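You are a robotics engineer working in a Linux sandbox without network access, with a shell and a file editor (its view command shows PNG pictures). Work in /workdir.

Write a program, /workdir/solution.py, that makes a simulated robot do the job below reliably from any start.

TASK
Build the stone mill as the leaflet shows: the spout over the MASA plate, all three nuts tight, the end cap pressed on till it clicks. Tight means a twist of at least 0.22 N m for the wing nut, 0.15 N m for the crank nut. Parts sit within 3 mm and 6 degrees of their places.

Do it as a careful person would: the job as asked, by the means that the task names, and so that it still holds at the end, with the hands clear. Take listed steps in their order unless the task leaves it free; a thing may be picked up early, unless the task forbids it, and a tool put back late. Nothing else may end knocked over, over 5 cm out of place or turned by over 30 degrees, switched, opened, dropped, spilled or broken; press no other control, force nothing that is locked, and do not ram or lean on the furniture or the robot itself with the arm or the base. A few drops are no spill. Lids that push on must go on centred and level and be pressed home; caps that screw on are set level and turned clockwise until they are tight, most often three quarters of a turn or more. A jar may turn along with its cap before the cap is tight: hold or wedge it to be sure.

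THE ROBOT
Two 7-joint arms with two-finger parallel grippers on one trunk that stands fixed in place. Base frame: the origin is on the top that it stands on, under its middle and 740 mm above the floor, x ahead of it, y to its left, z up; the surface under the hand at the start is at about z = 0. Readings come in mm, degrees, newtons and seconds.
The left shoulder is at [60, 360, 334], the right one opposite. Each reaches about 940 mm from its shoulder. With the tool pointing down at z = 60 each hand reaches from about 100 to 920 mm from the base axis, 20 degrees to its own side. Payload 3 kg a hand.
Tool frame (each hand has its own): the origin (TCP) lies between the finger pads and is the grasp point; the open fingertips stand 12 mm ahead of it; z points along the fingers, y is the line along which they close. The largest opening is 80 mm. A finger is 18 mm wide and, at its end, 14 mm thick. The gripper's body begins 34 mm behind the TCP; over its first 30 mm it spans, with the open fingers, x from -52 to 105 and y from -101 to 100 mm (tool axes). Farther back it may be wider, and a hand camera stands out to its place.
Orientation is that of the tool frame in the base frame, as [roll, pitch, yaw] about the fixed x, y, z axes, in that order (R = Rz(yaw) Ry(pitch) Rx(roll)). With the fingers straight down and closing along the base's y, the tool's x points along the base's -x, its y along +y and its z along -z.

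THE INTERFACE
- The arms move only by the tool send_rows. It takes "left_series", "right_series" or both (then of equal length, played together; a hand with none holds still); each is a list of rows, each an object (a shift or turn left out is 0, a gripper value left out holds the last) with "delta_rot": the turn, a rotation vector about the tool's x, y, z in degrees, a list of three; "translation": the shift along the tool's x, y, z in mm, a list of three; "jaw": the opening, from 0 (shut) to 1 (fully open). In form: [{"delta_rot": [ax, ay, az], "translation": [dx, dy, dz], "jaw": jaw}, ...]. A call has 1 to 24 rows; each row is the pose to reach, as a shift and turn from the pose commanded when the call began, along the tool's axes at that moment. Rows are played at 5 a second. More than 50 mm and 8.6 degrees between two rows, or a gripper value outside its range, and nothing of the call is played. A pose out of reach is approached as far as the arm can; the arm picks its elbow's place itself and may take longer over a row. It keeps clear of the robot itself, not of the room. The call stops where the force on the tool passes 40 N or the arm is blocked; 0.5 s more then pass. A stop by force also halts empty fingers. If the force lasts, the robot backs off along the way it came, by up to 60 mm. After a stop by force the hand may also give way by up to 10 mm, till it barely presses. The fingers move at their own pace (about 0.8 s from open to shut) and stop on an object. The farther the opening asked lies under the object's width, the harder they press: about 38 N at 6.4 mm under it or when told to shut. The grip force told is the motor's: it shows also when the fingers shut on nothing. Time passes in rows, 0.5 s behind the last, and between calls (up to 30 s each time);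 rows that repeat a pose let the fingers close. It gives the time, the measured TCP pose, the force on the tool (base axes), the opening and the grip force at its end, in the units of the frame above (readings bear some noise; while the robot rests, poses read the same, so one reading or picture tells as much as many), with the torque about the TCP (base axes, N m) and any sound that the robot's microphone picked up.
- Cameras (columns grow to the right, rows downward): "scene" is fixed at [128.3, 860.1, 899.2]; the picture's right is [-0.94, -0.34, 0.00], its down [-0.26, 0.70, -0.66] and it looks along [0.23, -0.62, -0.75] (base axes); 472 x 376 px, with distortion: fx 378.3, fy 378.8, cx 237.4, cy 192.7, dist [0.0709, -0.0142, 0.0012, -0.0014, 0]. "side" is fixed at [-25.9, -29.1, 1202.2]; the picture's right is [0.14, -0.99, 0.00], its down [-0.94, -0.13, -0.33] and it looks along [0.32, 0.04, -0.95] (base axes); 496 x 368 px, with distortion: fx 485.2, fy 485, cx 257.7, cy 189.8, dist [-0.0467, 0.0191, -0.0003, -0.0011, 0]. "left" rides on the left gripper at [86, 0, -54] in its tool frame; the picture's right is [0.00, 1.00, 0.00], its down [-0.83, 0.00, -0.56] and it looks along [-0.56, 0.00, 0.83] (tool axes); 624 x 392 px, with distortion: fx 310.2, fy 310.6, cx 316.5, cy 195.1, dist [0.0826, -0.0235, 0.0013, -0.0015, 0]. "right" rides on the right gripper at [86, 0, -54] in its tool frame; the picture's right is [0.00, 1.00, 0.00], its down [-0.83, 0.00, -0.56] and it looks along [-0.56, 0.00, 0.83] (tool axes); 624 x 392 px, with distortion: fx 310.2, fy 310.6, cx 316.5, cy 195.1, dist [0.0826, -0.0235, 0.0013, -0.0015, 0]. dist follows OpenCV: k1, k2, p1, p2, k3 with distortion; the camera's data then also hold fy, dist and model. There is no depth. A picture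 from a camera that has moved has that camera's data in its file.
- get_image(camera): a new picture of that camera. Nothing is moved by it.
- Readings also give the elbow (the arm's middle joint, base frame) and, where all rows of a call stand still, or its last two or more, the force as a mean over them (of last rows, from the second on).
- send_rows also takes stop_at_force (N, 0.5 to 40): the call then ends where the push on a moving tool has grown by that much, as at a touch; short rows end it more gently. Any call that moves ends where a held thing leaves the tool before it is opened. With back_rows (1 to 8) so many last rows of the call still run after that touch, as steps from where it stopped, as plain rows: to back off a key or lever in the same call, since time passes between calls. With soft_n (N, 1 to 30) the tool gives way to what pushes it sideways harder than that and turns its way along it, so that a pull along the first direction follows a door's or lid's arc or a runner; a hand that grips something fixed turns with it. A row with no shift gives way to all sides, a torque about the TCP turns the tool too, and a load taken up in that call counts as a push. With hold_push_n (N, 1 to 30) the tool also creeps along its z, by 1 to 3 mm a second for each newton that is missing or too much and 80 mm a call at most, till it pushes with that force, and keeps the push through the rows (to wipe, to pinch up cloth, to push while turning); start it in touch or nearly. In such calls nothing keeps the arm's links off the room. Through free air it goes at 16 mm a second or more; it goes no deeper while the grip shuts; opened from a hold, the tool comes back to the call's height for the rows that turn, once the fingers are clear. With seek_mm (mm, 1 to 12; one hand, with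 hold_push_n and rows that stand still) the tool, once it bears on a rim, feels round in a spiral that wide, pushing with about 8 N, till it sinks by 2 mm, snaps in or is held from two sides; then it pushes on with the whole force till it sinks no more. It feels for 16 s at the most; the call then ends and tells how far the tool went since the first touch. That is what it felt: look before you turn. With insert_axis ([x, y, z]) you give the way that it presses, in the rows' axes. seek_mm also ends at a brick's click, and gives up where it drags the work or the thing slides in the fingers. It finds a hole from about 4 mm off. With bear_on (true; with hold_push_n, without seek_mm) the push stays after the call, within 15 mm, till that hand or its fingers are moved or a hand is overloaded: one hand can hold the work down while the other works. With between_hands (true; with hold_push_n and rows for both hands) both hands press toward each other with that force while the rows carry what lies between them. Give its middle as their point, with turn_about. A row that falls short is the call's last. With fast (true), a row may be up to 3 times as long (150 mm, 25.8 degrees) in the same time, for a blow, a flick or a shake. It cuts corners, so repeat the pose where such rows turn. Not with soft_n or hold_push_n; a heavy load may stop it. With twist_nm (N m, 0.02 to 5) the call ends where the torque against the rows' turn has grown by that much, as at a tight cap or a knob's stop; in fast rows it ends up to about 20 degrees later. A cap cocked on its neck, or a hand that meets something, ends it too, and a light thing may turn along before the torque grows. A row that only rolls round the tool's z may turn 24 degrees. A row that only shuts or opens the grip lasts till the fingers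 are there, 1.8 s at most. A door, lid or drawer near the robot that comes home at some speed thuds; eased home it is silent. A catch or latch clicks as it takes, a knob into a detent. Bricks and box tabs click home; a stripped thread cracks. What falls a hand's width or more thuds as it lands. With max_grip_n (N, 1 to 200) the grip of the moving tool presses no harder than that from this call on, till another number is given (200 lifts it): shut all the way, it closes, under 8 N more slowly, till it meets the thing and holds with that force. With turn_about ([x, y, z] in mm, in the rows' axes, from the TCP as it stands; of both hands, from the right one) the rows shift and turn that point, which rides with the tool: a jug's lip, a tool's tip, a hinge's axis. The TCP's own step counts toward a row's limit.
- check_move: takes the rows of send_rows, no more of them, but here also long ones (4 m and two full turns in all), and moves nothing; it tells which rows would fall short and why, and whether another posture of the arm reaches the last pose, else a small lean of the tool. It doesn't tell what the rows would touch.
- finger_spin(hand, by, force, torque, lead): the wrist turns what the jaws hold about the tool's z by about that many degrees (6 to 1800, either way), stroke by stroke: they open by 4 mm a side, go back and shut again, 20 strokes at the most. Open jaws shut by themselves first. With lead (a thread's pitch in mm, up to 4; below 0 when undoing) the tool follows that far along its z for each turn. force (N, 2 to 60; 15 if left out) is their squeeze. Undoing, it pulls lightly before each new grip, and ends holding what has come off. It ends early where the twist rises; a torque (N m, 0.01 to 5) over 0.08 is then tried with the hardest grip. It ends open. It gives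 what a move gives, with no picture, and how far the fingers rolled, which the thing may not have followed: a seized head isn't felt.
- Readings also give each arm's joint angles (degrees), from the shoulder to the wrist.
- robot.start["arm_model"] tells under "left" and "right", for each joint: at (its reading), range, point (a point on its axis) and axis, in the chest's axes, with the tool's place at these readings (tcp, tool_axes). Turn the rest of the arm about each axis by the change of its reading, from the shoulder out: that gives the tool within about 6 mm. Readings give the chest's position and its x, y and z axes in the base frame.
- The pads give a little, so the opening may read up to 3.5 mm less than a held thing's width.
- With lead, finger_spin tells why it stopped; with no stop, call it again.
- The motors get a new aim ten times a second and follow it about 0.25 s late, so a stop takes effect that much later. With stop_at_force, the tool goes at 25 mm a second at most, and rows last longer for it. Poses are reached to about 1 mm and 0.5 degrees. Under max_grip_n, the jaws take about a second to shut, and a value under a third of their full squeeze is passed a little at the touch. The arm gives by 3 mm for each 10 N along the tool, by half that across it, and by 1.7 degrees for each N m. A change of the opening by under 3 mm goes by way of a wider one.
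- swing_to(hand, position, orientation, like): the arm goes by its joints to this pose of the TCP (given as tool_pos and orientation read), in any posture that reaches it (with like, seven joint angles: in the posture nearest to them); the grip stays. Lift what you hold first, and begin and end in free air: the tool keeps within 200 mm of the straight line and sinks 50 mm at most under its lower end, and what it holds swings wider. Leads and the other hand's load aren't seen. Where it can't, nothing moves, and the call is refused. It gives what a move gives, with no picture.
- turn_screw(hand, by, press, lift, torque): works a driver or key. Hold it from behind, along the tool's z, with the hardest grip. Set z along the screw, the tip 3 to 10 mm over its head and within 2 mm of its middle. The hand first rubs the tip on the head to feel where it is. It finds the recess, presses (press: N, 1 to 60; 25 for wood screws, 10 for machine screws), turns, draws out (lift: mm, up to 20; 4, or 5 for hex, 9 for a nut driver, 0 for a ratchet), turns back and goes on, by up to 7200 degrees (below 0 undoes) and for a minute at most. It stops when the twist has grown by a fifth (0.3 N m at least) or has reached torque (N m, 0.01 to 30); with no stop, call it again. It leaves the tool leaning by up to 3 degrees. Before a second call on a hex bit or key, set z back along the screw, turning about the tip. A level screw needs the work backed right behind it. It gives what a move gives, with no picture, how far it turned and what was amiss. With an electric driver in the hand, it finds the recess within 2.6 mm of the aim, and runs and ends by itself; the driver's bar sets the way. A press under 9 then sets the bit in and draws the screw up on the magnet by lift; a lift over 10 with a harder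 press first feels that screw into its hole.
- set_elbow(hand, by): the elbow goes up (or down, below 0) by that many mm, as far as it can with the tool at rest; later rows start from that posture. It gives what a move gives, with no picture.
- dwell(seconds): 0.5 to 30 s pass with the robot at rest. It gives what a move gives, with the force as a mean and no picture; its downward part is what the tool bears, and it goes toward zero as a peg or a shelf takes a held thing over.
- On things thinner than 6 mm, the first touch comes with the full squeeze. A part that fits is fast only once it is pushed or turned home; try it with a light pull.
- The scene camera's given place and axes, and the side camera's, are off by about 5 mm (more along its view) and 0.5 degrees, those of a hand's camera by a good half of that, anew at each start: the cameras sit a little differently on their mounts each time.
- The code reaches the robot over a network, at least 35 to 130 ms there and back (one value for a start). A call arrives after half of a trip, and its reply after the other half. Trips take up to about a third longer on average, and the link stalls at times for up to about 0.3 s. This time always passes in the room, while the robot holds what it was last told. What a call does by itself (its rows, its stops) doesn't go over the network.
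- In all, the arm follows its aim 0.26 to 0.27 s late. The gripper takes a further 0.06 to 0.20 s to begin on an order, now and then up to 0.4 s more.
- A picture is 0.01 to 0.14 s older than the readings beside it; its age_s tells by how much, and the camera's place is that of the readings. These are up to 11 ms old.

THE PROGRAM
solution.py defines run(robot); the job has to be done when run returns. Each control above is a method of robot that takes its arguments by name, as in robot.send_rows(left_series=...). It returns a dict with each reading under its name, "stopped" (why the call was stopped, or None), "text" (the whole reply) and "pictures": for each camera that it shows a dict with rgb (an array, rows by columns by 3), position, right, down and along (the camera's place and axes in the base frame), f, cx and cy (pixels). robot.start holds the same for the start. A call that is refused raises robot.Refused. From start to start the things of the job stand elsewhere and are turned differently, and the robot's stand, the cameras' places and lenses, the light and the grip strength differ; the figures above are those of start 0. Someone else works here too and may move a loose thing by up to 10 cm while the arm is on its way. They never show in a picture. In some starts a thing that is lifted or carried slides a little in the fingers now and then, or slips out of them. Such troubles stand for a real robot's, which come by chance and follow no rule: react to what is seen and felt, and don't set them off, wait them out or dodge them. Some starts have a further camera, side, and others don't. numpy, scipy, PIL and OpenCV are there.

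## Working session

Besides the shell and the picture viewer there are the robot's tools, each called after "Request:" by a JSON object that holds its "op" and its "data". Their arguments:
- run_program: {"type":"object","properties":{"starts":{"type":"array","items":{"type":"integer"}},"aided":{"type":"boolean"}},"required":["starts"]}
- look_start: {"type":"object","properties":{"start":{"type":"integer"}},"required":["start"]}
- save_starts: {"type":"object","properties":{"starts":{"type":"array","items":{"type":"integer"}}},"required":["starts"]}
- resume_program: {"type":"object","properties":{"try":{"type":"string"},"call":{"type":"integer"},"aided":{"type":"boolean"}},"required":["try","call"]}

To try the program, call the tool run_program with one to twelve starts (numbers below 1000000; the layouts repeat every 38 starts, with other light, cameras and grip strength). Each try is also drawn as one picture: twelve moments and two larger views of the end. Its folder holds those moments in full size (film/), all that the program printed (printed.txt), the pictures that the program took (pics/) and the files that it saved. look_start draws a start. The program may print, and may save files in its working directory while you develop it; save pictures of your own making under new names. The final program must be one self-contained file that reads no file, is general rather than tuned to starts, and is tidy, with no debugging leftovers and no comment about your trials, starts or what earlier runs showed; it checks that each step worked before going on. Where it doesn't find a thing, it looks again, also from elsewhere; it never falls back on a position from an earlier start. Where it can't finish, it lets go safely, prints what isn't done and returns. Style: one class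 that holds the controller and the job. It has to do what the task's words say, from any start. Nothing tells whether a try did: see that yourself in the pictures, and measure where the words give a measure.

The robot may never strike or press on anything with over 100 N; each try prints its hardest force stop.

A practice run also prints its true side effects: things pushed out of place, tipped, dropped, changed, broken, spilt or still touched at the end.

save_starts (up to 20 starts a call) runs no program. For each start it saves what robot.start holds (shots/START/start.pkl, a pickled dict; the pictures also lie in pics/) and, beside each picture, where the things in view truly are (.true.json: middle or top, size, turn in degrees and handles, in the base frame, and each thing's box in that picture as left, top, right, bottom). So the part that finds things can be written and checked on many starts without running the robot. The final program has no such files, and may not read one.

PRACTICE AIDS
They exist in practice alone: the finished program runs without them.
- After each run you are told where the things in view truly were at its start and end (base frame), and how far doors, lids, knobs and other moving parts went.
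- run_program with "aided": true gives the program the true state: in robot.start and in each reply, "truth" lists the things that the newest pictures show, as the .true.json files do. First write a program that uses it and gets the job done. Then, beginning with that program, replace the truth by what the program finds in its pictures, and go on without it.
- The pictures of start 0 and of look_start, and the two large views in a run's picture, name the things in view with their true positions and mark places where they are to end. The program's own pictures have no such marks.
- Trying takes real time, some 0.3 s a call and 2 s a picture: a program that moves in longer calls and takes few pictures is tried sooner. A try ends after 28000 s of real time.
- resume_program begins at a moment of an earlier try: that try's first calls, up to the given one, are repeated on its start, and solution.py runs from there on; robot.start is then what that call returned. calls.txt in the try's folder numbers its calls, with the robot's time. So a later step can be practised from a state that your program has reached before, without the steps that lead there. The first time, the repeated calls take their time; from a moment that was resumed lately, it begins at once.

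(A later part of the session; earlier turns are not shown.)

View /workdir/runs/026_start64/film.png

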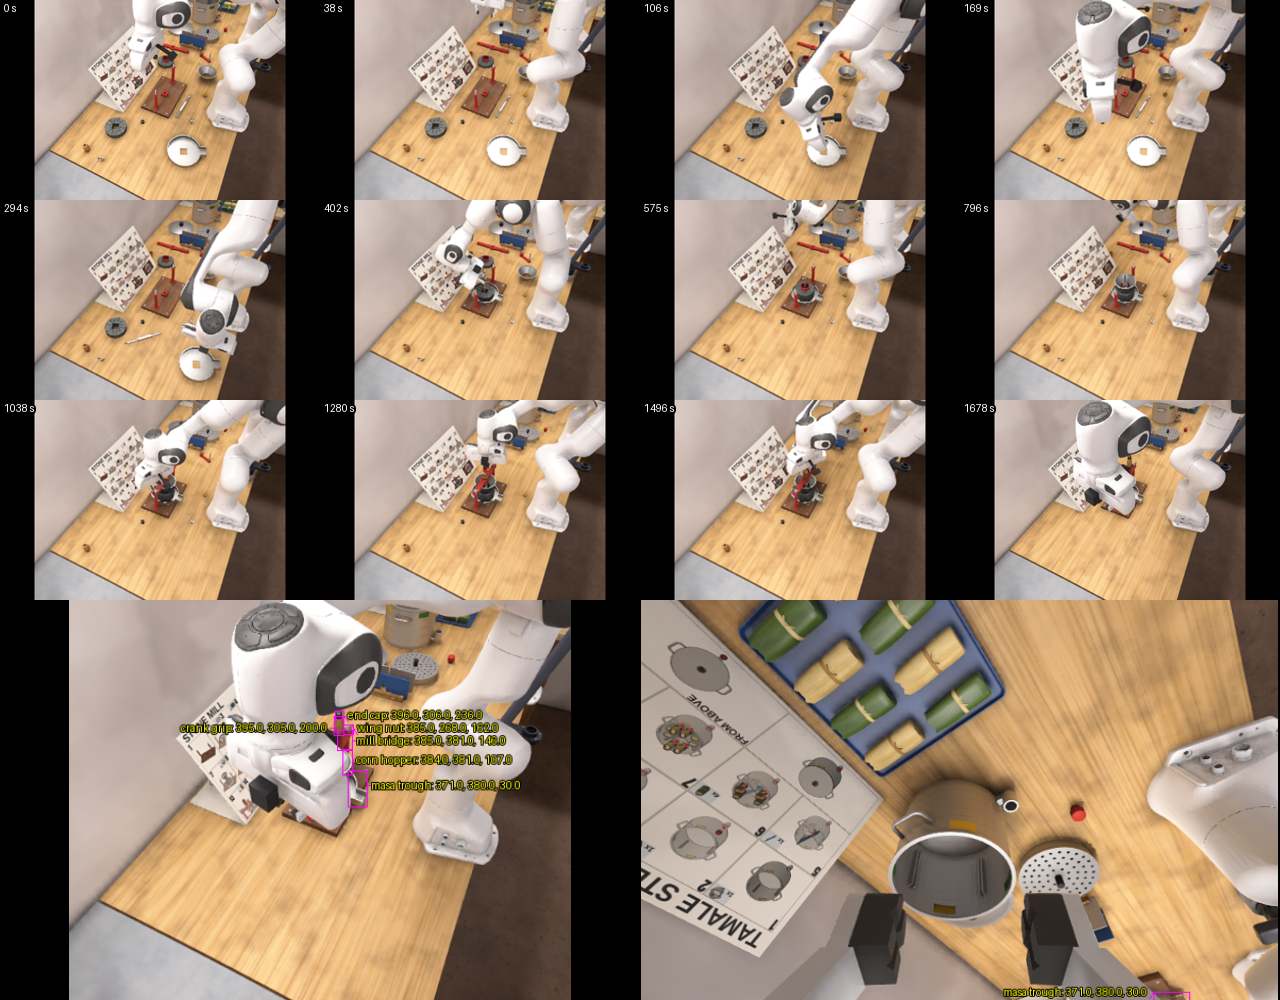

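```bash
cd /workdir; cat /tmp/emuA.txt /tmp/emuB.txt; cat dev/lg.py; for s in 55 64 47; do echo == $s; python3 dev/lg.py 026_start$s "crank nut" "grip" | grep -v "drift\|swings\|slid\|confirm\|felt" | cut -c1-170 | awk 'NR<12 || /torque|0.32|lies|TROUBLE/' | head -30; done
```

```text
0 [385  80] 201s (33) spindle>l30(6) | feedwor>r-3(6) bush>r-20(4) secondw>l6(5) pair1
5 [335  30] 182s (55) spindle>r15(7) | bushr-0(7) path21s secondw>l20(5) crank>l20(6) pair1
9 [335 -70] 433s (79) spindle>l15(5) | secondw>l1(5) crank>r40(6) cranknu>l-20(9) path17s pair1
13 [385 480] 296s (29) spindle>l-6(11) | RAKE2 bush>r55(10) secondwl-0(8) cranknu>r-20(6) pair6
17 [385  80] 152s (34) spindle>l30(6) | troughl-0(6) bridge>r10(6) bush>l-20(5) firstwi>r-0(5) secondw>l-20(6) pair1
26 [385 380] 229s (31) spindle>l11(10) | feedwor>l54(7) firstwi>l48(9) cranknu>r-20(9) pair9
31 [385 380] 176s (29) spindle>r35(10) | feedwor>l64(7) firstwil-0(7) secondwl-0(7) pair9 endcap>l1(10)
33 [385  80] 154s (16) spindle>l12(9) | pair1 endcap>l51(14)
28 [385 180] 169s (22) spindle>r-12(6) | firstwi>r-19(9) crank>r-20(6) pair2 gripr-0(6) endcap>l50(10)
3 [385 380] 136s (26) spindle>l15(11) | feedwor>r-20(6) bushl-0(6) secondw>l4(9) cranknu>r-20(7) pair7
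10 [ 385 -120] 122s (47) spindle>l30(5) | feedwor>l-0(2) path13s crankr40(11) pair3
12 [385 -20] 122s (20) spindle>l30(4) endcap>l-0(3) | secondw>l-20(4) pair1
14 [385 -20] 92s (19) | feedwor>r-0(4) pair1
16 [385  30] 161s (20) spindle>l15(4) | bush>r40(5) firstwi>r40(4) secondw>r18(5) pair1
18 [385 -20] 97s (22) spindle>l15(9) | bush>r55(6) firstwi>r20(7) pair1
20 [385 130] 100s (18) | secondw>l20(5) crank>l-0(3) pair1
22 [335 -20] 114s (34) spindle>l30(5) | feedwor>l20(4) pair2
24 [385 -20] 184s (22) spindle>l30(4) | bushr-0(6) firstwi>l4(6) secondw>l5(7) cranknu>r40(5) pair1
30 [385  80] 78s (16) | secondw>r20(3) crank>r55(6) pair1
2 [335  30] 153s (35) spindle>r15(6) | bush>r40(5) firstwi>r-20(5) secondw>l20(7) pair1
8 [385 380] 170s (30) spindle>l11(11) | bush>l27(11) firstwil-0(7) crank>l55(9) cranknu>r-0(6) pair9
1 [335  30] 309s (123) spindle>l30(5) | troughr20(6) path13s firstwi>r-0(4) secondw>r-20(7) pair1 path14s
4 [385  80] 304s (40) | bush>r40(5) crank>l-20(7) pair1 endcap>l48(10)
6 [335  30] 160s (39) spindle>l30(5) | feedwor>r56(6) bushr-0(6) pair2
7 [385  80] 221s (32) spindle>l30(4) | troughl20(6) bridgel-15(8) bush>l-20(5) firstwi>r-20(5) pair1
11 [385  80] 178s (47) spindle>r-0(4) | path12s crank>l-0(3) pair1
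15 [385  80] 221s (25) | bridge>r10(5) secondw>l9(5) pair1
19 [385 380] 163s (21) spindle>l-9(10) | bush>r-0(8) firstwi>l-13(12) pairinf grip>l55(7)
21 [385 -20] 73s (19) spindle>l30(7) | secondw>l-20(8) pair1
23 [385 180] 78s (16) spindle>r-22(8) firstwi>l-0(6) | bush>r55(6) cranknu>r-20(4) pair2
25 [335  30] 115s (20) spindle>l30(5) | feedwor>r56(4) crank>r70(7) pair2
27 [385 380] 139s (24) spindle>l-10(12) | bushl-0(10) firstwi>l-0(6) crank>r20(6) cranknul-0(7) pairinf
29 [385 -20] 100s (22) | firstwi>l20(3) cranknu>l-20(6) pair1
32 [385  80] 80s (21) spindle>l30(5) | troughr-20(7) firstwi>l20(5) pair1
34 [385  80] 121s (18) | firstwi>l20(7) secondw>l10(5) pair1
35 [335 -70] 126s (27) spindle>r-0(7) | firstwi>r-20(5) pair2 endcap>r5(7)
36 [385 380] 178s (37) spindle>l18(12) | troughl-0(6) bushl-0(8) firstwi>l55(15) secondw>l-0(6) crank>r20(7) cranknul-0(7) pair9
37 [ 385 -120] 149s (27) spindle>l15(8) | bush>r55(8) crank>r20(4) pair1
import sys,re,glob
f=f'/workdir/runs/{sys.argv[1]}/log.txt';a=sys.argv[2] if len(sys.argv)>2 else '';b=sys.argv[3] if len(sys.argv)>3 else None
full=len(sys.argv)>4
on=not a;n=0
for l in open(f):
    if not on and a in l:on=True
    elif on and b and b in l:break
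    if not on:continue
    l=l.rstrip()
    if ' swing ' in l and 'stopped' not in l:n+=1;continue
    if n:print(f'  ({n} swings)');n=0
    if ' look ' in l:l=' '.join(l.split()[:2])
    l=re.sub(r'stopped \(\w+ hand\): ','STOP ',l).replace('(the readings are from after the stop); the commanded pose is now the measured one','').replace('send_ ','').replace("'stop_at_force'",'saf')
    l=re.sub(r"stops so far: .*? N","",l)
    l=re.sub(r'(left|right)? ?joints allow.*?\]','',l)
    l=re.sub(r'\s+',' ',l).replace('[ ','[').replace(', ',' ')
    if not full:
        if l.startswith(' #') and 'look' not in l and 'STOP' not in l and 'seek' not in l and 'spin' not in l and 'finge' not in l:continue
        if ' look' in l:continue
    print(re.sub(r'head pan tilt: \[[^]]*\]','',l)[:330])
== 55
INSPECT crank nut True 0.61 (array([258.3 -39.9]) np.float64(0.0))
INSPECT crank True 0.54 (array([108.8 -72.5]) np.float64(-161.0))
INSPECT feed worm True 0.48 (array([456.  -86.3]) np.float64(-1.2))
INSPECT runner stone True 0.59 (array([509.8 -201. ]) np.float64(102.6))
INSPECT hopper True 0.7 (array([346.5 -215.9]) np.float64(-0.0))
INSPECT bush True 0.67 (array([134.5 -221.1]) np.float64(-0.0))
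INSPECT bridge True 0.67 (array([673.4 -278.9]) np.float64(101.2))
CHECKPOINT survey 78
BASE [384.3 79.4] 0.06510671080905214 745.2960921130962 [array([-3.3 -0.1 -1.2 -0.  0.  -0. ]) array([-1.4 0.5 -3.8 -0.1 -0.  0.1])]
 room spindle inf 1.45
PART spindle
 lies at [0.96 0.37 18.72 -0.1 0.27 -0.18] [0.96 0.37 0.72 -0.1 0.27 -0.18] 0.74
 seated at [0.32 -0.38 22.29 0.22 0.1 -179.91]
 lies at [0.04 -0.52 21.56 0.13 0.04 -179.47] [-0.04 0.52 0.06 -0.03 0.08 0.53] 0.87
 seated at [-0.33 -0.05 4.58 0.32 0.12 170.21]
 lies at [0.08 -0.24 3.47 -0.04 -0.07 169.67] [-0.12 0.22 -0.53 -0.05 0.02 -0.33] 0.68
 lies at [-0.42 0.01 50.91 0.2 -0.26 167.95] [0.58 -0.17 -0.6 0.09 0.03 -0.94] 0.69
 lies at [-0.19 0.77 66.0 -0.51 0.13 79.06] [0.7 -0.07 0.0 0.05 0.38 -0.03] 0.38
 lies at [-0.89 -0.52 80.23 0.12 -0.05 14.94] [-0.59 -0.39 0.73 0.12 -0.06 0.01] 0.69
 lies at [-0.36 0.44 140.28 -0.19 0.1 89.92] [0.44 0.36 0.28 -0.05 0.19 -0.08] 0.77
 grasp [-0.32 -0.03 0.08 -0.07 0.08 -0.26] 0.52 26.3
 lies at [-0.82 -0.07 140.19 0.16 -0.15 -90.0] [0.07 -0.82 0.19 0.2 0.01 -0.0] 0.79
 stroke 180 17.7 0.15 [-0.55 111.79 153.89] [0.05 -0.03 -0.09] [1.0 -0.3 3.2] 14.7 stopped in row 2 (right hand): the torque grew by
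 stroke 66 36.3 0.4 [-0.55 111.78 154.59] [0.06 -0.14 0.06] [-0.1 -0.2 0.4] 15.0 stopped in row 13 (right hand): the torque grew by
 nut lies at [0.31 111.96 151.57 -0.5 0.07 156.07] [np.float64(0.652251631598301) np.float64(0.1707979824808298) np.float64(0.12361571977987132)]
 stroke 180 168.3 0.15 [-0.74 -112.42 152.38] [0.03 -0.08 -0.02] [-0.3 0.1 1.2] 14.9 stopped in row 8 (left hand): the torque grew by t
 stroke 66 44.6 0.4 [-0.77 -112.34 153.38] [0.03 0.06 0.02] [-0.5 1.5 2.0] 15.3 stopped in row 16 (left hand): the torque grew by
 nut lies at [0.1 -112.05 151.26 -0.33 -0.15 80.27] [np.float64(0.3255948514927592) np.float64(0.18591960451047174) np.float64(0.13479898734236886)]
 lies at [0.1 -0.46 164.49 -3.34 -2.85 -101.11] [0.49 0.18 0.76 0.06 0.16 -0.22] 0.6
 crank [-0.01 0.02 163.7 0.45 -0.32 -107.62] -101.08 -107.55 0.44 [0.1 0.07 0.09 0.06 0.08 0.09 0.11 0.15 0.15 0.15 0.21 0.26 0.16 0.14 0.13 0.17 0.11 0.13 0.12 0.07 0.09
== 64
INSPECT crank nut True 0.7 (array([175.9 267.7]) np.float64(0.0))
INSPECT feed worm True 0.31 (array([678.6 125.3]) np.float64(120.1))
INSPECT hopper True 0.7 (array([217.2 121.8]) np.float64(-0.0))
INSPECT runner stone True 0.67 (array([509.2 103.8]) np.float64(91.1))
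INSPECT bush True 0.7 (array([639.2 71. ]) np.float64(0.0))
INSPECT bridge True 0.69 (array([532.7 -63.6]) np.float64(-0.2))
INSPECT crank True 0.62 (array([316.6 -69.3]) np.float64(-26.9))
CHECKPOINT survey 79
BASE [384.1 380.7] -0.015571116359890669 745.1276180438256 [array([1.7 -2.2 -2.6 0.1 0.3 -0.1]) array([0.  2.9 6.9 0.3 0.  -0.2])]
 room spindle inf 6.09
PART spindle
 TROUBLE the trough is not where it was
 lies at [0.36 -0.1 18.42 0.3 0.07 -0.18] [0.36 -0.1 0.42 0.3 0.07 -0.18] 0.68
 lies at [0.43 -0.47 21.57 0.18 -0.16 90.13] [-0.47 -0.43 0.07 0.01 -0.21 0.13] 0.88
 lies at [-0.21 0.34 4.29 -0.24 0.11 -170.37] [0.14 -0.37 0.29 -0.09 -0.16 -0.37] 0.7
 TROUBLE the runner stone slipped out of the fingers
 grasp [-0.35 -0.0 -0.32 0.33 0.17 -0.19] 0.75 51.5
 lies at [-0.65 1.11 51.19 -0.11 -0.41 -79.64] [-1.14 -0.27 -0.31 -0.02 -0.28 0.24] 0.66
 TROUBLE the feed worm slipped out of the fingers
 TROUBLE the left arm was stopped on its way: STOP the held thing left the tool; the commanded pose is now the measured one
 lies at [0.26 -1.05 66.06 0.63 0.07 11.06] [0.23 -0.93 0.06 0.5 0.14 0.0] 0.4
 lies at [-0.96 0.87 80.57 0.32 -0.02 60.07] [-0.36 0.15 1.07 0.25 -0.17 0.05] 0.71
 TROUBLE the bridge slipped out of the fingers
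 TROUBLE the left arm was stopped on its way: STOP the held thing left the tool; the commanded pose is now the measured one
 lies at [0.18 -0.02 140.31 0.1 -0.01 -90.09] [0.02 0.18 0.31 0.07 0.06 -0.09] 0.84
 lies at [0.69 0.39 139.78 -0.09 0.13 -15.01] [0.57 0.56 -0.22 -0.1 0.11 -0.01] 0.79
 stroke 180 178.7 0.15 [0.15 112.69 152.11] [-0.06 -0.02 -0.17] [0.1 0.3 0.2] 14.9 stopped in row 8 (left hand): the torque grew by t
 stroke 66 43.6 0.4 [0.11 112.63 153.51] [-0.07 0.02 -0.28] [-0.7 -1.2 0.7] 15.0 stopped in row 16 (left hand): the torque grew by
 nut lies at [-0.3 112.46 151.85 0.14 0.19 -177.35] [np.float64(0.6458390757361889) np.float64(0.22331665647407925) np.float64(0.16851728559860407)]
 stroke 180.0 82.7 0.15 [0.26 -112.75 153.37] [-0.08 -0.03 0.02] [0.7 -2.1 1.8] 14.4 stopped in row 5 (right hand): the torque grew by
== 47
INSPECT crank nut True 0.71 (array([231.2 -271. ]) np.float64(0.0))
INSPECT runner stone True 0.66 (array([456.4 -340.4]) np.float64(89.1))
INSPECT hopper True 0.49 (array([202.5 -430.7]) np.float64(-0.0))
INSPECT bridge True 0.71 (array([439.7 -456.2]) np.float64(5.7))
INSPECT second wing nut False None None
INSPECT second wing nut True 0.37 (array([234.6 10.9]) np.float64(99.4))
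CHECKPOINT survey 80
BASE [336.6 -70.4] 0.030539254073941677 695.6220095825533 [array([-2.  2.  0.5 -0.3 0.1 0. ]) array([2.4 0.3 2.7 0.3 -0.1 0.1])]
 room spindle 5.57 1.32
PART spindle
 grasp [-1.18 -0.21 -0.28 -0.11 0.18 0.22] 0.64 12.1
 lies at [0.2 0.25 18.64 0.1 0.05 -0.07] [0.2 0.25 0.64 0.1 0.05 -0.07] 0.8
 lies at [-0.06 0.63 22.26 -0.3 0.06 0.17] [-0.06 0.63 0.76 -0.3 0.06 0.17] 0.75
 lies at [-0.12 0.46 3.4 -0.78 0.27 170.16] [0.19 -0.43 -0.6 0.14 0.54 0.17] 0.46
 lies at [0.15 0.01 51.2 -0.07 -0.03 170.03] [-0.19 -0.07 -0.3 0.01 -0.0 -0.27] 0.77
 grasp [-0.03 0.17 0.5 0.18 -0.04 -0.32] 0.62 25.9
 lies at [0.05 0.13 66.07 -0.06 -0.06 -9.39] [0.18 0.11 0.07 -0.03 0.05 -0.09] 0.58
 lies at [-0.01 -0.83 80.12 0.23 0.08 74.97] [-0.85 -0.06 0.62 0.21 -0.07 0.0] 0.68
 lies at [0.52 -0.28 140.1 -0.1 0.17 89.94] [-0.28 -0.52 0.1 0.05 0.17 -0.06] 0.79
 lies at [-0.28 0.32 140.41 -0.1 0.01 75.0] [0.24 0.36 0.41 -0.07 0.07 0.0] 0.84
 TROUBLE the left arm was stopped on its way: STOP the force on the tool passed its limit at 55 N 
 stroke 179.7 25.0 0.15 [-1.76 112.26 154.31] [-0.04 0.01 0.07] [-0.1 -2.0 1.8] 14.6 stopped in row 3 (left hand): the torque grew by t
 stroke 66 39.8 0.4 [-1.68 112.25 155.01] [0.0 0.09 0.1] [1.6 -0.1 -0.6] 15.3 stopped in row 15 (left hand): the torque grew by
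 nut lies at [-0.57 111.88 151.41 -0.14 0.25 -123.11] [np.float64(0.3233196332767119) np.float64(0.1727887292020978) np.float64(0.14225480098207854)]
 grasp [-0.32 -3.39 0.32 -0.04 -0.14 -0.12] 0.4 34.8
 stroke 180 166.7 0.15 [-1.11 -111.56 155.35] [0.02 0.03 0.14] [-1.9 -1.3 2.0] 14.2 stopped in row 8 (left hand): the torque grew by t
 stroke 66 40.4 0.4 [-1.04 -111.61 156.15] [0.04 -0.14 0.27] [1.5 -1.0 0.6] 15.3 stopped in row 15 (left hand): the torque grew by
 nut lies at [-0.45 -111.51 151.65 -0.26 0.0 77.65] [np.float64(0.32873241857053415) np.float64(0.23576904059499426) np.float64(0.1222891937418559)]
 TROUBLE the crank slipped out of the fingers
 TROUBLE the left arm was stopped on its way: STOP the held thing left the tool; the commanded pose is now the measured one
```

```bash
cd /workdir && for s in 51 55 64 47; do ls -l --time-style=+%T runs/026_start$s/ | awk '{print $6,$7}' | sort | sed -n '2p;$p' | tr '\n' ' '; echo; done; for s in 55 64 47; do echo == $s; python3 dev/lg.py 026_start$s "PART crank nut" "PART grip" | grep -v "drift\|swings\|slid\|confirm\|felt\|STOP the torque" | cut -c1-150 | awk '/stroke/{n++; if(n>5 && $0 !~ /stopped|0.32/)next} {print}' | grep -v "^ *\[\|^ *\(0\|1\|-\)" | head -24; done
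```

```text
00:00:00 calls.txt 07:45:04 film 
00:00:00 calls.txt 08:03:23 film 
00:00:00 calls.txt 08:09:47 film 
00:00:00 calls.txt 08:12:02 film 
== 55
PART crank nut
 plan crank nut left True 0.19 [0.0 0.0 17.0 0.0 -0.0 15.0]
 grasp [0.6 0.14 0.11 -0.03 -0.12 0.17] 0.49 24.5
 mate [-0.04 -0.62 164.62 -3.37 -2.53 -101.12] 0.55
 mate [0.08 -0.71 164.7 -3.32 -2.52 -101.12] 0.53
 seated at [-0.08 -1.01 188.76 0.27 0.23 -116.16]
 stroke 52.16 51.8 0.15 [-0.12 -0.99 188.66] [0.03 0.01 0.01] [-0.7 0.3 0.4] 24.5 None
 stroke 103.96 104.4 0.15 [-0.18 -0.97 188.56] [0.07 0.0 0.01] [-1.3 0.5 2.8] 25.2 None
 stroke 104.25 104.3 0.15 [-0.23 -0.91 188.36] [0.14 0.07 -0.02] [-1.0 1.1 3.2] 24.9 None
 stroke 104.15 104.7 0.15 [-0.31 -0.8 188.16] [0.26 0.08 0.03] [-1.5 2.3 2.9] 25.1 None
 crank [-0.01 0.02 163.7 0.45 -0.32 -107.62] -101.08 -107.55 0.44 [0.1 0.07 0.09 0.06 0.08 0.09 0.11 0.15 0.15 0.15 0.21 0.26 0.16 0.14 0.13 0.17 0.11
 pair {'hand': 'right' 'helper': 'left' 'grasp': namespace(pose=array([[1. -0. -0. 0.],
 stroke 51.83 51.6 0.15 [0.85 0.15 188.21] [-0.01 0.02 -0.01] [1.1 -1.1 3.1] 24.8 None
 stroke 104.23 104.2 0.15 [0.77 0.32 186.62] [0.0 0.03 0.0] [0.0 -0.2 2.9] 25.2 None
 stroke 104.13 48.8 0.15 [0.96 0.76 182.22] [-0.01 0.03 -0.04] [1.1 -0.3 1.9] 24.9 stopped in row 3 (right hand): the torque grew by
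 stroke 66 61.0 0.32 [0.96 0.78 182.12] [0.05 -0.02 0.01] [0.0 0.3 1.0] 24.5 stopped in row 22 (right hand): the torque grew by
 nut lies at [-0.62 1.45 182.09 -0.0 -0.0 115.22] [np.float64(0.5390002496976584) np.float64(0.4434811249019143) np.float64(0.07049154200612404)]
CHECKPOINT crank nut 672
== 64
PART crank nut
 plan crank nut right False 8.43 [0.0 0.0 19.35 23.51 -9.74 133.31]
 grasp [0.31 -0.01 0.69 -0.18 0.01 0.08] 0.61 24.7
 plan crank nut left True 3.98 [0.0 0.0 17.0 -0.0 -0.0 -120.0]
 grasp [0.26 0.22 -0.23 -0.07 0.21 -0.03] 0.53 24.9
 mate [-0.19 0.6 164.76 3.63 -3.09 102.54] 0.54
 mate [-0.15 0.75 164.8 3.86 -2.99 102.46] 0.58
 seated at [-0.03 0.36 188.96 0.28 -0.29 177.85]
 stroke 87.81 88.0 0.15 [-0.1 0.38 188.66] [0.03 0.03 -0.03] [-1.3 0.5 2.7] 24.8 None
 stroke 86.41 86.8 0.15 [-0.1 0.39 188.66] [0.01 0.03 0.0] [-0.1 0.2 2.4] 24.8 None
 stroke 85.41 85.9 0.15 [-0.16 0.36 188.46] [-0.03 0.03 0.02] [-1.1 -0.6 2.7] 24.8 None
 crank [-0.0 -0.01 163.7 -0.49 -0.39 100.05] 102.49 100.03 0.48 [0.09 0.09 0.03 0.14 0.04 0.02 0.08 0.06 0.04 0.13 0.16 0.21 0.47 0.48 0.12 0.15 0.04 
 pair {'hand': 'left' 'helper': 'right' 'grasp': namespace(pose=array([[1. -0. -0. 0.],
 stroke 51.97 52.3 0.15 [0.52 -0.15 188.66] [-0.04 0.05 -0.02] [-1.0 -0.5 2.5] 25.4 None
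 stroke 104.47 104.8 0.15 [0.48 -0.09 188.36] [-0.02 0.04 0.01] [-0.7 1.2 3.6] 24.7 None
 stroke 104.07 104.5 0.15 [0.61 0.32 185.76] [-0.01 0.06 0.02] [-0.8 -0.6 3.2] 25.3 None
 stroke 103.87 16.7 0.15 [0.86 0.39 183.06] [-0.02 -0.04 -0.1] [-1.1 -0.3 0.2] 24.8 stopped in row 2 (left hand): the torque grew by t
 stroke 66 37.7 0.32 [0.85 0.38 183.06] [-0.04 -0.02 0.06] [-0.3 -0.3 0.6] 24.4 stopped in row 14 (left hand): the torque grew by
 nut lies at [1.08 0.5 182.72 -0.0 -0.0 -87.4] [np.float64(0.6302851731144493) np.float64(0.7751142717982858) np.float64(0.17573207359244702)]
CHECKPOINT crank nut 757
== 47
PART crank nut
 plan crank nut left False 8.55 [0.0 0.0 19.35 -18.3 -14.04 -103.8]
 grasp [0.18 -0.04 0.4 0.01 -0.15 -0.13] 0.55 24.9
 plan crank nut right True 0.76 [0.0 0.0 17.0 0.0 -0.0 45.0]
 grasp [0.76 -0.04 0.05 -0.02 -0.01 -0.1] 0.57 25.1
 mate [-0.29 1.01 164.29 -3.81 -2.42 -99.7] 0.57
 mate [-0.14 0.94 164.26 -3.86 -2.33 -99.53] 0.64
 seated at [0.54 0.69 188.63 0.08 0.0 49.93]
 stroke 66.38 66.8 0.15 [0.55 0.67 188.33] [-0.05 0.0 0.01] [0.3 -0.4 3.5] 25.2 None
 stroke 104.18 104.3 0.15 [0.32 0.6 187.93] [0.02 0.0 0.0] [-4.7 -1.3 3.2] 25.0 None
 stroke 103.98 104.2 0.15 [0.01 0.58 187.63] [-0.03 -0.02 -0.01] [-6.1 -0.5 3.4] 24.9 None
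 stroke 104.28 104.5 0.15 [-0.08 0.55 187.23] [-0.02 0.02 0.04] [-1.8 -0.5 2.6] 24.8 None
 crank [0.01 -0.0 163.69 -0.27 0.21 -104.14] -99.52 -104.11 0.54 [0.09 0.07 0.05 0.08 0.03 0.03 0.04 0.09 0.11 0.16 0.05 0.24 0.17 0.11 0.14 0.12 0.12
 pair {'hand': 'right' 'helper': 'left' 'grasp': namespace(pose=array([[1. -0. -0. 0.],
 stroke 52.21 52.7 0.15 [0.29 1.43 186.97] [-0.03 -0.02 0.03] [-1.2 0.2 2.5] 25.6 None
 stroke 104.01 26.4 0.15 [-0.58 0.96 179.37] [0.0 0.01 -0.09] [1.0 -0.9 0.0] 24.9 stopped in row 2 (right hand): the torque grew by
 stroke 66 65.4 0.32 [-0.66 0.97 178.17] [-0.01 -0.03 0.14] [-1.5 0.3 3.5] 25.4 None
 stroke 103.71 20.8 0.15 [-0.61 0.93 177.87] [0.02 0.0 0.03] [1.0 -0.8 -0.2] 24.9 stopped in row 2 (right hand): the torque grew by
 stroke 66 24.5 0.32 [-0.57 0.91 176.67] [0.03 -0.01 0.02] [0.8 -0.4 0.4] 24.5 stopped in row 10 (right hand): the torque grew by
 nut lies at [-0.69 1.46 183.21 -0.0 0.0 85.94] [np.float64(0.7042622270310707) np.float64(0.598152689454824) np.float64(0.14851908564842603)]
CHECKPOINT crank nut 688
```

```bash
cd /workdir && python3 dev/lg.py 026_start51 "PART feed worm" "TROUBLE the feed worm is nowhere" full | cut -c1-230 | head -90
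```

```text
PART feed worm
 plan feed worm left True 4.0 [0.0 0.0 44.17 4.89 55.85 -9.19]
 #252 522.6 l n1 [0. 0. 0.][0. 0. 0.] -> [383.1 480.0 253.4] [179.3 -42.1 -174.2] F[-1.1 -0.6 -1.3] M[0.0 -0.01 0.01] o35.9 g0.2
  (3 swings)
#256 look
 confirm [-0.64 0.74 -0.0 -0.0 0.0 -1.88] 0.26
 #257 530.8 l n13 [-46. 0.9 32.7][-1.7 0.1 1. ] {saf: 6} -> [174.4 494.1 50.1] [-180.0 -56.2 -103.8] F[0.0 0.6 0.5] M[-0.01 0.04 -0.02] o35.9 g0.0
#258 look
 confirm [0.19 0.05 0.2 0.0 0.0 -0.39] 0.28
 #259 532.8 l n4 [-6.3 0.1 4.2][-0.3 -0.1 0.2] {saf: 5} -> [174.3 493.9 43.0] [-180.0 -56.2 -104.3] F[0.1 0.6 -0.2] M[0.0 -0.01 0.01] o35.9 g0.1
 #260 534.0 l n1 [0. 0. 0.][0. 0. 0.] -> [174.3 494.0 42.9] [180.0 -56.1 -104.3] F[0.4 0.4 0.5] M[0.02 0.02 0.01] o25.8 g20.0
#261 look
 grasp [1.14 0.09 0.49 -1.87 -0.1 1.2] 0.46 25.8
 #262 536.1 l n6 [52.2 -0. -35.2][-0. 0. 0.] -> [174.2 493.8 105.9] [180.0 -56.1 -104.3] F[0.5 -0.7 -0.3] M[-0.03 0.0 -0.02] o25.8 g20.1
  (4 swings)
#267 look
 slid [-0.05 0.0 -0.12 0.0 0.02 0.05] 0.52 0.52 0.46
 drift [-0.36 -0.39 0.55 -0.02 0.05 0.04] 0.69
 mate [-0.03 -0.0 4.0 0.28 0.14 -175.25] 0.45
 #268 544.2 l n1 [-4.5 -1. 3.6][1.9 -0.3 -1.1] -> [385.0 479.9 249.0] [179.4 -55.8 177.5] F[0.1 1.1 -0.3] M[-0.01 0.03 0.02] o25.8 g20.2
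#269 look
 slid [-0.04 -0.11 -0.11 -0.04 0.07 -0.06] 0.54 0.54 0.46
 drift [-0.0 -0.26 0.64 -0.02 0.02 0.02] 0.69
 mate [-0.03 -0.01 4.0 0.33 0.22 -175.08] 0.49
 #270 546.1 l n1 [-6.6 0. 4.3][0.1 0.1 -0.1] {saf: 8} -> [385.2 479.8 240.7] [179.4 -55.8 177.5] F[0.5 -1.3 -0.2] M[-0.02 -0.01 0.0] o25.8 g20.1
 #271 550.7 l n20 [-0. 0. -0.][0. 0. 0.] {'hold_push_n': 4 'insert_axis': [-0.8275760277309909 -0.001214859899487916 0.5613523336020066]} -> [384.9 479.4 220.8] [179.4 -55.8 177.5] F[-0.1 0.8 0.0] M[-0.03 0.0 0.03] o25.8 g20.3
 felt 0 108.74 [0.0 0.0 0.0] [-0.1 0.8 0.3]
 #272 555.3 l n20 [-0. 0. -0.][0. -0. -0.] {'hold_push_n': 4 'insert_axis': [-0.8275760277309906 -0.001214859899487869 0.5613523336020066]} -> [384.7 479.6 201.1] [179.4 -55.8 177.5] F[-1.1 0.0 -0.5] M[0.0 -0.03 0.0] o25.8 g19.9
 felt 0 89.04 [0.0 0.0 0.0] [-1.1 0.0 -0.2]
 #273 559.9 l n20 [-0. 0.1 -0. ][0. -0. -0.] {'hold_push_n': 4 'insert_axis': [-0.8275760277309906 -0.001214859899487869 0.5613523336020066]} -> [385.0 479.9 181.3] [179.4 -55.8 177.5] F[0.6 -0.4 -0.9] M[0.02 -0.03 0.0] o25.8 g19.
 felt 0 69.24 [0.0 0.0 0.0] [0.6 -0.4 -0.6]
 #274 564.5 l n20 [-0. 0.1 -0. ][0. -0. -0.] {'hold_push_n': 4 'insert_axis': [-0.8275760277309906 -0.001214859899487869 0.5613523336020066]} -> [384.8 479.8 161.3] [179.4 -55.8 177.5] F[0.3 -1.2 -0.6] M[0.0 -0.02 0.02] o25.8 g19.
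 felt 0 49.24 [0.0 0.0 0.0] [0.3 -1.2 -0.3]
 #275 569.1 l n20 [-0. 0.1 -0. ][0. -0. -0.] {'hold_push_n': 4 'insert_axis': [-0.8275760277309906 -0.001214859899487869 0.5613523336020066]} -> [384.8 479.9 142.1] [179.4 -55.8 177.5] F[0.3 1.0 0.7] M[0.05 0.0 -0.01] o25.8 g19.6
 felt 0 30.04 [0.0 0.0 0.0] [0.3 1.0 1.0]
 #276 573.5 l n19 [-0. 0.1 -0. ][0. -0. -0.] {'hold_push_n': 4 'insert_axis': [-0.8275760277309906 -0.001214859899487869 0.5613523336020066]} -> [384.8 480.0 124.5] [179.4 -55.8 177.5] F[-0.1 -1.1 -1.0] M[-0.03 -0.01 0.01] o25.8 g
 felt 0 12.44 [0.0 0.0 0.0] [-0.1 -1.1 -0.7]
 #277 575.8 l n8 [-0. 0. -0.][0. -0. -0.] {'hold_push_n': 4 'insert_axis': [-0.8275760277309906 -0.001214859899487869 0.5613523336020066]} -> [385.0 479.6 116.4] [179.4 -55.8 177.5] F[-0.1 1.0 -0.7] M[-0.03 0.0 0.01] o25.8 g19.5
 felt 0 4.34 [0.0 0.0 0.0] [-0.1 1.0 -0.4]
 #278 576.9 l n3 [-0. 0. -0.][0. -0. -0.] {'hold_push_n': 4 'insert_axis': [-0.8275760277309906 -0.001214859899487869 0.5613523336020066]} -> [384.9 479.6 113.9] [179.4 -55.8 177.5] F[-0.4 0.1 -0.2] M[0.01 0.0 -0.02] o25.8 g19.7
 felt 0 1.84 [0.0 0.0 0.0] [-0.4 0.1 0.1]
 seated at [-0.71 -0.14 70.34 0.41 -0.29 4.82]
 #279 578.1 l n1 [0. 0. 0.][0. 0. 0.] -> [385.0 479.6 113.9] [-179.7 -55.9 176.7] F[0.1 -0.5 -0.3] M[0.0 -0.01 0.0] o35.8 g0.0
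 #280 581.3 l n13 [117.2 0. -79.2][-0. 0. 0.3] -> [383.7 479.6 254.7] [-179.7 -55.8 176.7] F[-0.6 0.9 -0.1] M[0.0 -0.01 0.06] o35.8 g0.0
#281 look
 drift [-0.1 -0.21 0.86 -0.01 0.02 0.02] 0.62
 lies at [-0.66 0.19 114.41 -0.11 -0.37 4.91] [-0.18 0.51 48.41 -0.26 -0.14 -0.02] 0.42
CHECKPOINT trouble2 281
 TROUBLE the feed worm is not in its seat
 plan feed worm left True 2.62 [0.0 0.0 44.88 -24.9 39.09 61.63]
 #282 586.8 l n1 [0. 0. 0.][0. 0. 0.] -> [383.8 479.7 254.7] [-179.7 -55.9 176.7] F[0.3 -0.5 -0.2] M[0.01 0.04 0.04] o35.8 g0.0
  (2 swings)
#285 look
 confirm [-2.15 -4.14 0.0 0.0 -0.0 0.08] 0.0
CHECKPOINT trouble3 285
 TROUBLE the feed worm is not where it was
  (1 swings)
#287 look
  (1 swings)
#289 look
  (2 swings)
#292 look
  (2 swings)
#295 look
  (2 swings)
#298 look
  (1 swings)
#300 look
  (2 swings)
#303 look
  (4 swings)
#308 look
  (2 swings)
#311 look
  (1 swings)
#313 look
  (2 swings)
#316 look
CHECKPOINT trouble4 316
```

```bash
cd /workdir && for s in 51 64 47; do echo == $s; grep -B4 "TROUBLE.*\(slipped\|stopped on\)" runs/026_start$s/log.txt | grep -v CHECKP | sed 's/like\[[^]]*\] q\[[^]]*\]//; s/stops so far.*//' | cut -c1-250; done
```

```text
== 51
  #150 345.7 send_ l n5 [ 12.5  -0.  -58.7][-0.  0. -0.]  -> [519.7, 844.2, 88.5] [-180.0, -12.1, -36.8] F[0.2, 0.1, -5.9] M[0.16, -0.12, -0.01] o37.8 g19.5  
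  #151 348.4 swing l  -> [520.0, 844.7, 158.2] [-180.0, -12.0, -36.8] F[-0.1, 0.1, -5.6] M[0.15, -0.15, 0.0] o37.8 g19.8  
  #152 350.5 swing l  -> [518.0, 607.0, 310.9] [-178.6, -9.9, -69.9] F[0.3, 0.7, 0.0] M[-0.04, -0.02, 0.02] o0.0 g15.4 stopped (left hand): the held thing left the tool; the commanded pose is now the measured one heard: thud
    TROUBLE the bed stone slipped out of the fingers
== 64
  #207 look left runner stone-pick
    grasp [0.16, 0.08, -0.36, 0.17, 0.06, -0.2] 0.68 51.8
  #208 438.5 send_ l n6 [ 40.1  -0.  -44.6][-0. -0. -0.]  -> [508.8, 104.8, 103.9] [179.9, -41.9, 85.6] F[0.1, 0.5, -0.6] M[0.02, 0.0, -0.01] o0.1 g20.5 stopped in row 6 (left hand): the held thing left the tool; the commanded pose is now the measure
    TROUBLE the runner stone slipped out of the fingers
--
  #262 look left feed worm-pick
    grasp [0.38, -1.08, 0.44, -0.36, -0.17, 0.61] 0.53 25.2
  #263 557.1 send_ l n6 [ 48.9  -0.  -39.7][-0. -0.  0.]  -> [673.4, 119.0, 106.2] [179.6, -50.9, 54.1] F[-0.2, -0.4, 0.0] M[-0.02, 0.02, 0.0] o0.0 g31.9  
    TROUBLE the feed worm slipped out of the fingers
  #264 558.3 swing l  -> [673.2, 119.9, 106.6] [179.5, -51.2, 54.5] F[-0.4, 0.1, 0.6] M[-0.03, 0.04, 0.01] o0.0 g31.8 stopped (left hand): the held thing left the tool; the commanded pose is now the measured one 
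    TROUBLE the left arm was stopped on its way: stopped (left hand): the held thing left the tool; the commanded pose is now the measured one
--
  #381 look left bridge-pick
    grasp [0.63, 0.01, 0.06, -0.12, -0.11, -0.1] 0.6 25.9
  #382 791.3 send_ l n5 [ 15.5  -0.  -58. ][ 0.  0. -0.]  -> [567.8, -62.8, 74.3] [-179.8, -15.1, 179.6] F[-0.2, 0.0, 0.4] M[0.02, 0.0, 0.01] o10.5 g0.0  
    TROUBLE the bridge slipped out of the fingers
  #383 792.7 swing l  -> [567.9, -62.8, 74.0] [-179.8, -15.1, 179.7] F[0.2, 0.6, -0.2] M[-0.01, 0.03, -0.04] o0.0 g32.0 stopped (left hand): the held thing left the tool; the commanded pose is now the measured one 
    TROUBLE the left arm was stopped on its way: stopped (left hand): the held thing left the tool; the commanded pose is now the measured one
--
    grasp [-0.4, -0.04, 0.17, -0.0, -0.14, -0.39] 0.57 15.3
  #591 1231.9 send_ r n8 [  0.   -0.1 -86.3][ 0. -0. -0.]  -> [288.5, -54.6, 99.4] [180.0, -0.1, 152.8] F[0.6, 0.6, 0.0] M[0.05, 0.02, 0.01] o15.3 g40.8  
  #592 1234.5 swing r  -> [372.2, 103.6, 150.8] [179.3, 0.7, -168.5] F[0.3, -0.8, -0.1] M[-0.01, 0.02, 0.01] o0.0 g32.0 stopped (right hand): the held thing left the tool; the commanded pose is now the measured one heard: thud
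    TROUBLE the crank slipped out of the fingers
== 47
  #350 698.2 swing r  -> [262.6, -793.6, 467.8] [-179.9, 0.2, 159.1] F[0.2, -1.4, -1.2] M[-0.02, 0.01, 0.01] o39.2 g0.0  
  #351 701.3 swing l  -> [472.0, 766.2, 302.3] [-156.4, -37.4, 49.6] F[1.0, -0.3, 0.8] M[0.03, -0.01, -0.06] o26.7 g0.0  
  #352 702.6 swing l  -> [501.0, 720.7, 279.4] [-150.2, -37.0, 30.5] F[-11.4, 3.9, 8.1] M[0.0, 0.02, 0.01] o24.5 g0.1 stopped (left hand): the force on the tool passed its limit at 55 N (the readings are from after the stop); the commanded pose is no
    TROUBLE the left arm was stopped on its way: stopped (left hand): the force on the tool passed its limit at 55 N (the readings are from after the stop); the commanded pose is now the measured one
--
  #519 look left crank-pick
    grasp [0.7, 0.15, 0.38, -0.08, 0.03, -0.19] 0.53 15.2
  #520 1098.5 send_ l n8 [  0.   -0.  -86.3][ 0. -0. -0.]  -> [434.9, 169.9, 98.9] [-179.9, 0.2, 29.3] F[0.8, 0.0, 0.5] M[-0.01, -0.01, 0.0] o1.0 g0.1  
    TROUBLE the crank slipped out of the fingers
  #521 1099.7 swing l  -> [435.1, 169.8, 98.9] [-179.9, 0.1, 29.3] F[-0.1, 0.3, -0.1] M[0.02, 0.02, -0.01] o0.2 g20.6 stopped (left hand): the held thing left the tool; the commanded pose is now the measured one 
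    TROUBLE the left arm was stopped on its way: stopped (left hand): the held thing left the tool; the commanded pose is now the measured one
```

```bash
cd /workdir && cat dev/ov.py; cd dev; python3 ov.py 026_start51 281:"feed worm" full
```

```text
from dv import *
def shapeof(n):return KINDS[n if n in KINDS else n.split(' ',1)[1]].shape
def show(v,names=None,size=500,full=False,pad=14):
    items=[]
    for h,l in v.load.items():
        if l and h==v.hand:items.append((l[0],shapeof(l[0]),v.tool@l[1]))
    held=[l[0] for l in v.load.values() if l]
    for n,(P,s) in v.world.items():
        if P is not None and n not in held and (s or (names and n in names)):items.append((n,shapeof(n),P))
    items.append(('base',BASE,v.base))
    if names:items.sort(key=lambda i:i[0] not in names)
    if full:
        im=cv2.resize(np.ascontiguousarray(v.rgb[::-1,::-1,::-1]),None,fx=size/624,fy=size/624,interpolation=cv2.INTER_AREA if size<624 else cv2.INTER_CUBIC)
        cv2.putText(im,v.name[:28],(3,12),0,.42,(255,0,0),1);return im
    return overlay(v,[i[1:] for i in items],size,label=v.name[:30],pad=pad)
def V(run,n):return loadv(glob.glob(f'/workdir/runs/{run}/v{n:03d}_*.pkl')[0])
if __name__=='__main__':
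    run=sys.argv[1];ims=[]
    full='full' in sys.argv;size=next((int(a[2:]) for a in sys.argv if a.startswith('s=')),500);cols=next((int(a[2:]) for a in sys.argv if a.startswith('c=')),3)
    for a in sys.argv[2:]:
        if a[0].isdigit():
            n,*names=a.split(':');ims.append(show(V(run,int(n)),names,size,full))
    mont(ims,'/workdir/v/a.png',cols)
```

```bash
cd /workdir && python3 dev/lg.py 026_start47 "PART end cap" "zzz" full | cut -c1-260 | sed -n '18,75p'
```

```text
 #732 1529.2 l n5 [0.1 -0. -60. ][-0. 0. -0.] -> [608.9 287.1 73.0] [-179.9 0.0 149.5] F[0.1 0.1 0.3] M[-0.04 -0.01 0.02] o17.6 g26.1 
  (6 swings)
#739 look
 slid [0.03 0.02 0.05 -0.01 0.05 -0.0] 0.54 0.54 0.49
 drift [-2.12 0.99 0.46 0.02 0.07 -0.02] 0.52
 mate [0.02 0.11 163.69 -0.74 0.49 -108.98] 0.33
 #740 1539.1 l n1 [3.8 1. 6.1][0. -0.4 3.5] -> [362.7 2.5 260.1] [-179.6 1.2 10.9] F[0.2 -0.1 0.4] M[0.02 0.02 0.01] o17.6 g25.7 
#741 look
 slid [0.02 0.01 0.03 -0.0 0.05 -0.0] 0.52 0.52 0.49
 drift [-2.36 1.07 0.62 0.01 0.07 -0.02] 0.6
 mate [-0.03 0.26 163.69 -0.8 0.48 -109.27] 0.43
 #742 1540.7 l n1 [0.2 -0.5 6.9][0.1 -0.1 0.3] {saf: 8} -> [362.7 2.5 253.9] [-179.7 1.2 10.4] F[-0.3 0.9 0.2] M[0.02 0.01 0.03] o17.6 g25.7 
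 #743 1543.5 l n11 [0. 0. -0.][-0. 0. -0.] {'hold_push_n': 3 'insert_axis': [0.020977208569208886 0.004033747536032963 0.9997718167669363]} -> [362.8 2.4 249.8] [-179.7 1.1 10.4] F[-0.2 0.7 1.6] M[0.01 0.03 0.0] o17.6 g25.9 
 felt 0 6.38 [0.0 0.0 0.0] [-0.2 0.7 1.3]
 #744 1545.7 l n8 [-0. -0. 0.][-0. 0. -0.] {'hold_push_n': 3 'insert_axis': [0.020977208569209004 0.004033747536033051 0.9997718167669355]} -> [362.8 2.4 249.8] [-179.7 1.1 10.4] F[-1.4 0.4 3.0] M[0.02 0.0 -0.03] o17.6 g26.4 
 felt 0 6.38 [0.0 0.0 0.0] [-1.4 0.4 2.7]
 #745 1548.9 l n13 [0. 0. 0.][-0. 0. -0.] {'hold_push_n': 3 'insert_axis': [0.020977208569209004 0.004033747536033051 0.9997718167669355]} -> [362.6 2.7 249.7] [-179.7 1.2 10.4] F[0.0 -0.5 2.4] M[-0.03 0.01 0.0] o17.6 g26.4 
 felt 1 6.28 [0.0 0.0 0.0] [0.0 -0.5 2.1]
 #746 1552.9 l n17 [-0. -0. 0.][-0. 0. -0.] {'hold_push_n': 3 'insert_axis': [0.020977208569209004 0.004033747536033051 0.9997718167669355]} -> [363.2 2.9 249.7] [-179.7 1.1 10.5] F[0.2 0.9 2.2] M[0.02 0.0 -0.03] o17.6 g26.5 
 felt 2 6.28 [0.0 0.0 0.0] [0.2 0.9 1.9]
#747 look
 drift [-2.44 1.29 0.6 0.02 0.07 -0.02] 0.63
 slid [-0.03 0.0 -0.06 -0.0 0.01 0.0] 0.48 0.48 0.49
 #748 1558.5 l n21 [0.2 0. -0. ][-0.1 0.1 -0.1] {'hold_push_n': 3 'insert_axis': [0.020977208569209004 0.004033747536033051 0.9997718167669355]} -> [362.3 2.3 249.5] [-179.7 1.2 10.4] F[-0.5 -1.4 2.3] M[-0.02 0.03 -0.02] o17.6 g26.4 
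 felt 3 5.84 [0.0 0.0 0.0] [-0.5 -1.4 2.0]
 #749 1559.5 l n2 [0.2 0.8 -3. ][-0. 0. 0.] -> [362.2 2.2 251.0] [-179.7 1.2 10.4] F[-0.5 0.5 0.0] M[-0.02 0.03 0.01] o17.6 g26.1 
 #750 1561.5 l n7 [-0. -0. 0.][0. -0. -0.] {'hold_push_n': 3 'insert_axis': [0.019485122172874958 0.0026237432067472612 0.9998067043111343]} -> [362.8 2.1 249.4] [-179.7 1.1 10.4] F[-0.4 -0.6 3.6] M[0.01 0.01 0.01] o17.6 g26.1 
 felt 4 5.74 [0.39 -0.8 0.0] [-0.4 -0.6 3.3]
 #751 1566.9 l n24 [-0.2 -0.9 0. ][-0. 0. -0.] {'hold_push_n': 3 'insert_axis': [0.01948512217287497 0.0026237432067472625 0.9998067043111343]} -> [362.5 2.6 249.4] [-179.7 1.2 10.4] F[0.0 0.0 1.8] M[0.01 0.07 -0.02] o17.6 g26.3 
 felt 5 5.74 [0.0 0.0 0.0] [0.0 0.0 1.5]
#752 look
 drift [-2.43 1.42 0.51 0.03 0.07 -0.03] 0.62
 slid [-0.0 -0.0 -0.01 -0.0 0.02 -0.0] 0.5 0.5 0.49
 #753 1572.7 l n24 [-0. 0.3 -0. ][0. -0.1 0.1] {'hold_push_n': 3 'insert_axis': [0.01948512217287497 0.0026237432067472625 0.9998067043111343]} -> [362.4 2.5 249.3] [-179.7 1.2 10.4] F[-1.3 -1.1 2.4] M[-0.02 0.02 -0.03] o17.6 g25.7 
 felt 6 5.63 [0.0 0.0 0.0] [-1.3 -1.1 2.1]
 #754 1578.2 l n24 [-0. -0. 0.][-0. 0. -0.] {'hold_push_n': 3 'insert_axis': [0.02142457404890901 0.0030337015320258892 0.9997658647312565]} -> [362.3 2.3 249.2] [-179.7 1.2 10.4] F[0.3 -0.5 3.9] M[-0.05 0.05 -0.03] o17.6 g26.1 
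 felt 7 5.53 [0.0 0.0 0.0] [0.3 -0.5 3.6]
 #755 1579.2 l n2 [-0.7 0.1 -3. ][-0. -0. 0.] -> [361.0 3.0 249.9] [-179.7 1.2 10.4] F[-0.4 0.8 0.3] M[-0.02 0.05 0.03] o17.6 g26.3 
 #756 1581.2 l n7 [-0. -0. 0.][0. 0. -0.] {'hold_push_n': 3 'insert_axis': [0.021424574048909007 0.0030337015320258884 0.9997658647312565]} -> [361.8 2.7 249.0] [-179.7 1.1 10.4] F[0.1 1.9 5.2] M[0.03 0.03 -0.02] o17.6 g25.7 
 felt 8 5.33 [-0.64 -0.26 0.0] [0.1 1.9 4.9]
#757 look
 drift [-2.44 1.4 0.47 0.02 0.07 -0.03] 0.62
 slid [-0.0 -0.01 -0.01 -0.0 0.01 0.0] 0.5 0.5 0.49
 #758 1587.1 l n24 [0.5 -0.7 -0. ][0. 0.1 -0. ] {'hold_push_n': 3 'insert_axis': [0.02142457404890901 0.0030337015320258892 0.9997658647312565]} -> [361.9 3.3 246.0] [-179.6 1.2 10.4] F[0.5 0.1 0.3] M[-0.01 -0.01 0.01] o17.6 g26.0 
 felt 9 2.67 [0.0 0.0 0.0] [0.5 0.1 0.0]
 #759 1588.7 l n5 [-0. -0. 0.][-0. -0. -0.] {'hold_push_n': 3 'insert_axis': [0.020198417884783233 0.003705622405527956 0.9997891239044056]} -> [362.2 3.0 239.8] [-179.7 1.2 10.4] F[0.1 0.0 -0.4] M[0.01 0.0 0.0] o17.6 g26.1 
 felt 0 -3.53 [0.0 0.0 0.0] [0.1 0.0 -0.7]
 #760 1589.9 l n3 [-0.1 -0. 0. ][-0. -0. -0.] {'hold_push_n': 3 'insert_axis': [0.020198417884783233 0.003705622405527956 0.9997891239044056]} -> [362.5 3.1 239.0] [-179.8 1.1 10.4] F[0.4 1.1 3.9] M[0.0 0.0 0.03] o17.6 g26.3 
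 felt 0 -4.33 [0.0 0.0 0.0] [0.4 1.1 3.6]
 seated at [26.48 71.77 224.93 -0.92 0.26 -139.33]
 #761 1592.3 l n9 [0.8 -0. 8. ][-0. 0.1 0.1] {saf: 12} -> [362.3 3.2 239.1] [180.0 1.0 10.5] F[0.1 0.2 2.7] M[0.03 -0.01 0.02] o17.6 g25.8 stopped in row 9 (left hand): the force on the tool changed by as much as was asked; the commanded pose now lies on the r
 #762 1595.3 l n12 [0.2 -0. 11.3][0. -0. 0.] {saf: 22} -> [363.7 2.4 238.2] [179.8 0.8 10.6] F[0.4 2.4 23.2] M[0.19 0.1 0.02] o17.6 g26.9 
CHECKPOINT trouble4 762
 TROUBLE the left arm fell short of its aim
 #763 1596.1 l n1 [-0. 0. -0.9][0. 0. 0.] {saf: 20} -> [363.9 2.2 238.2] [180.0 0.8 10.4] F[0.6 4.8 22.6] M[0.17 0.09 -0.06] o17.6 g26.1 
  (2 swings)
#766 look
 slid [-0.37 -0.05 -1.03 0.01 -0.03 0.0] 0.22 0.38 0.49
```

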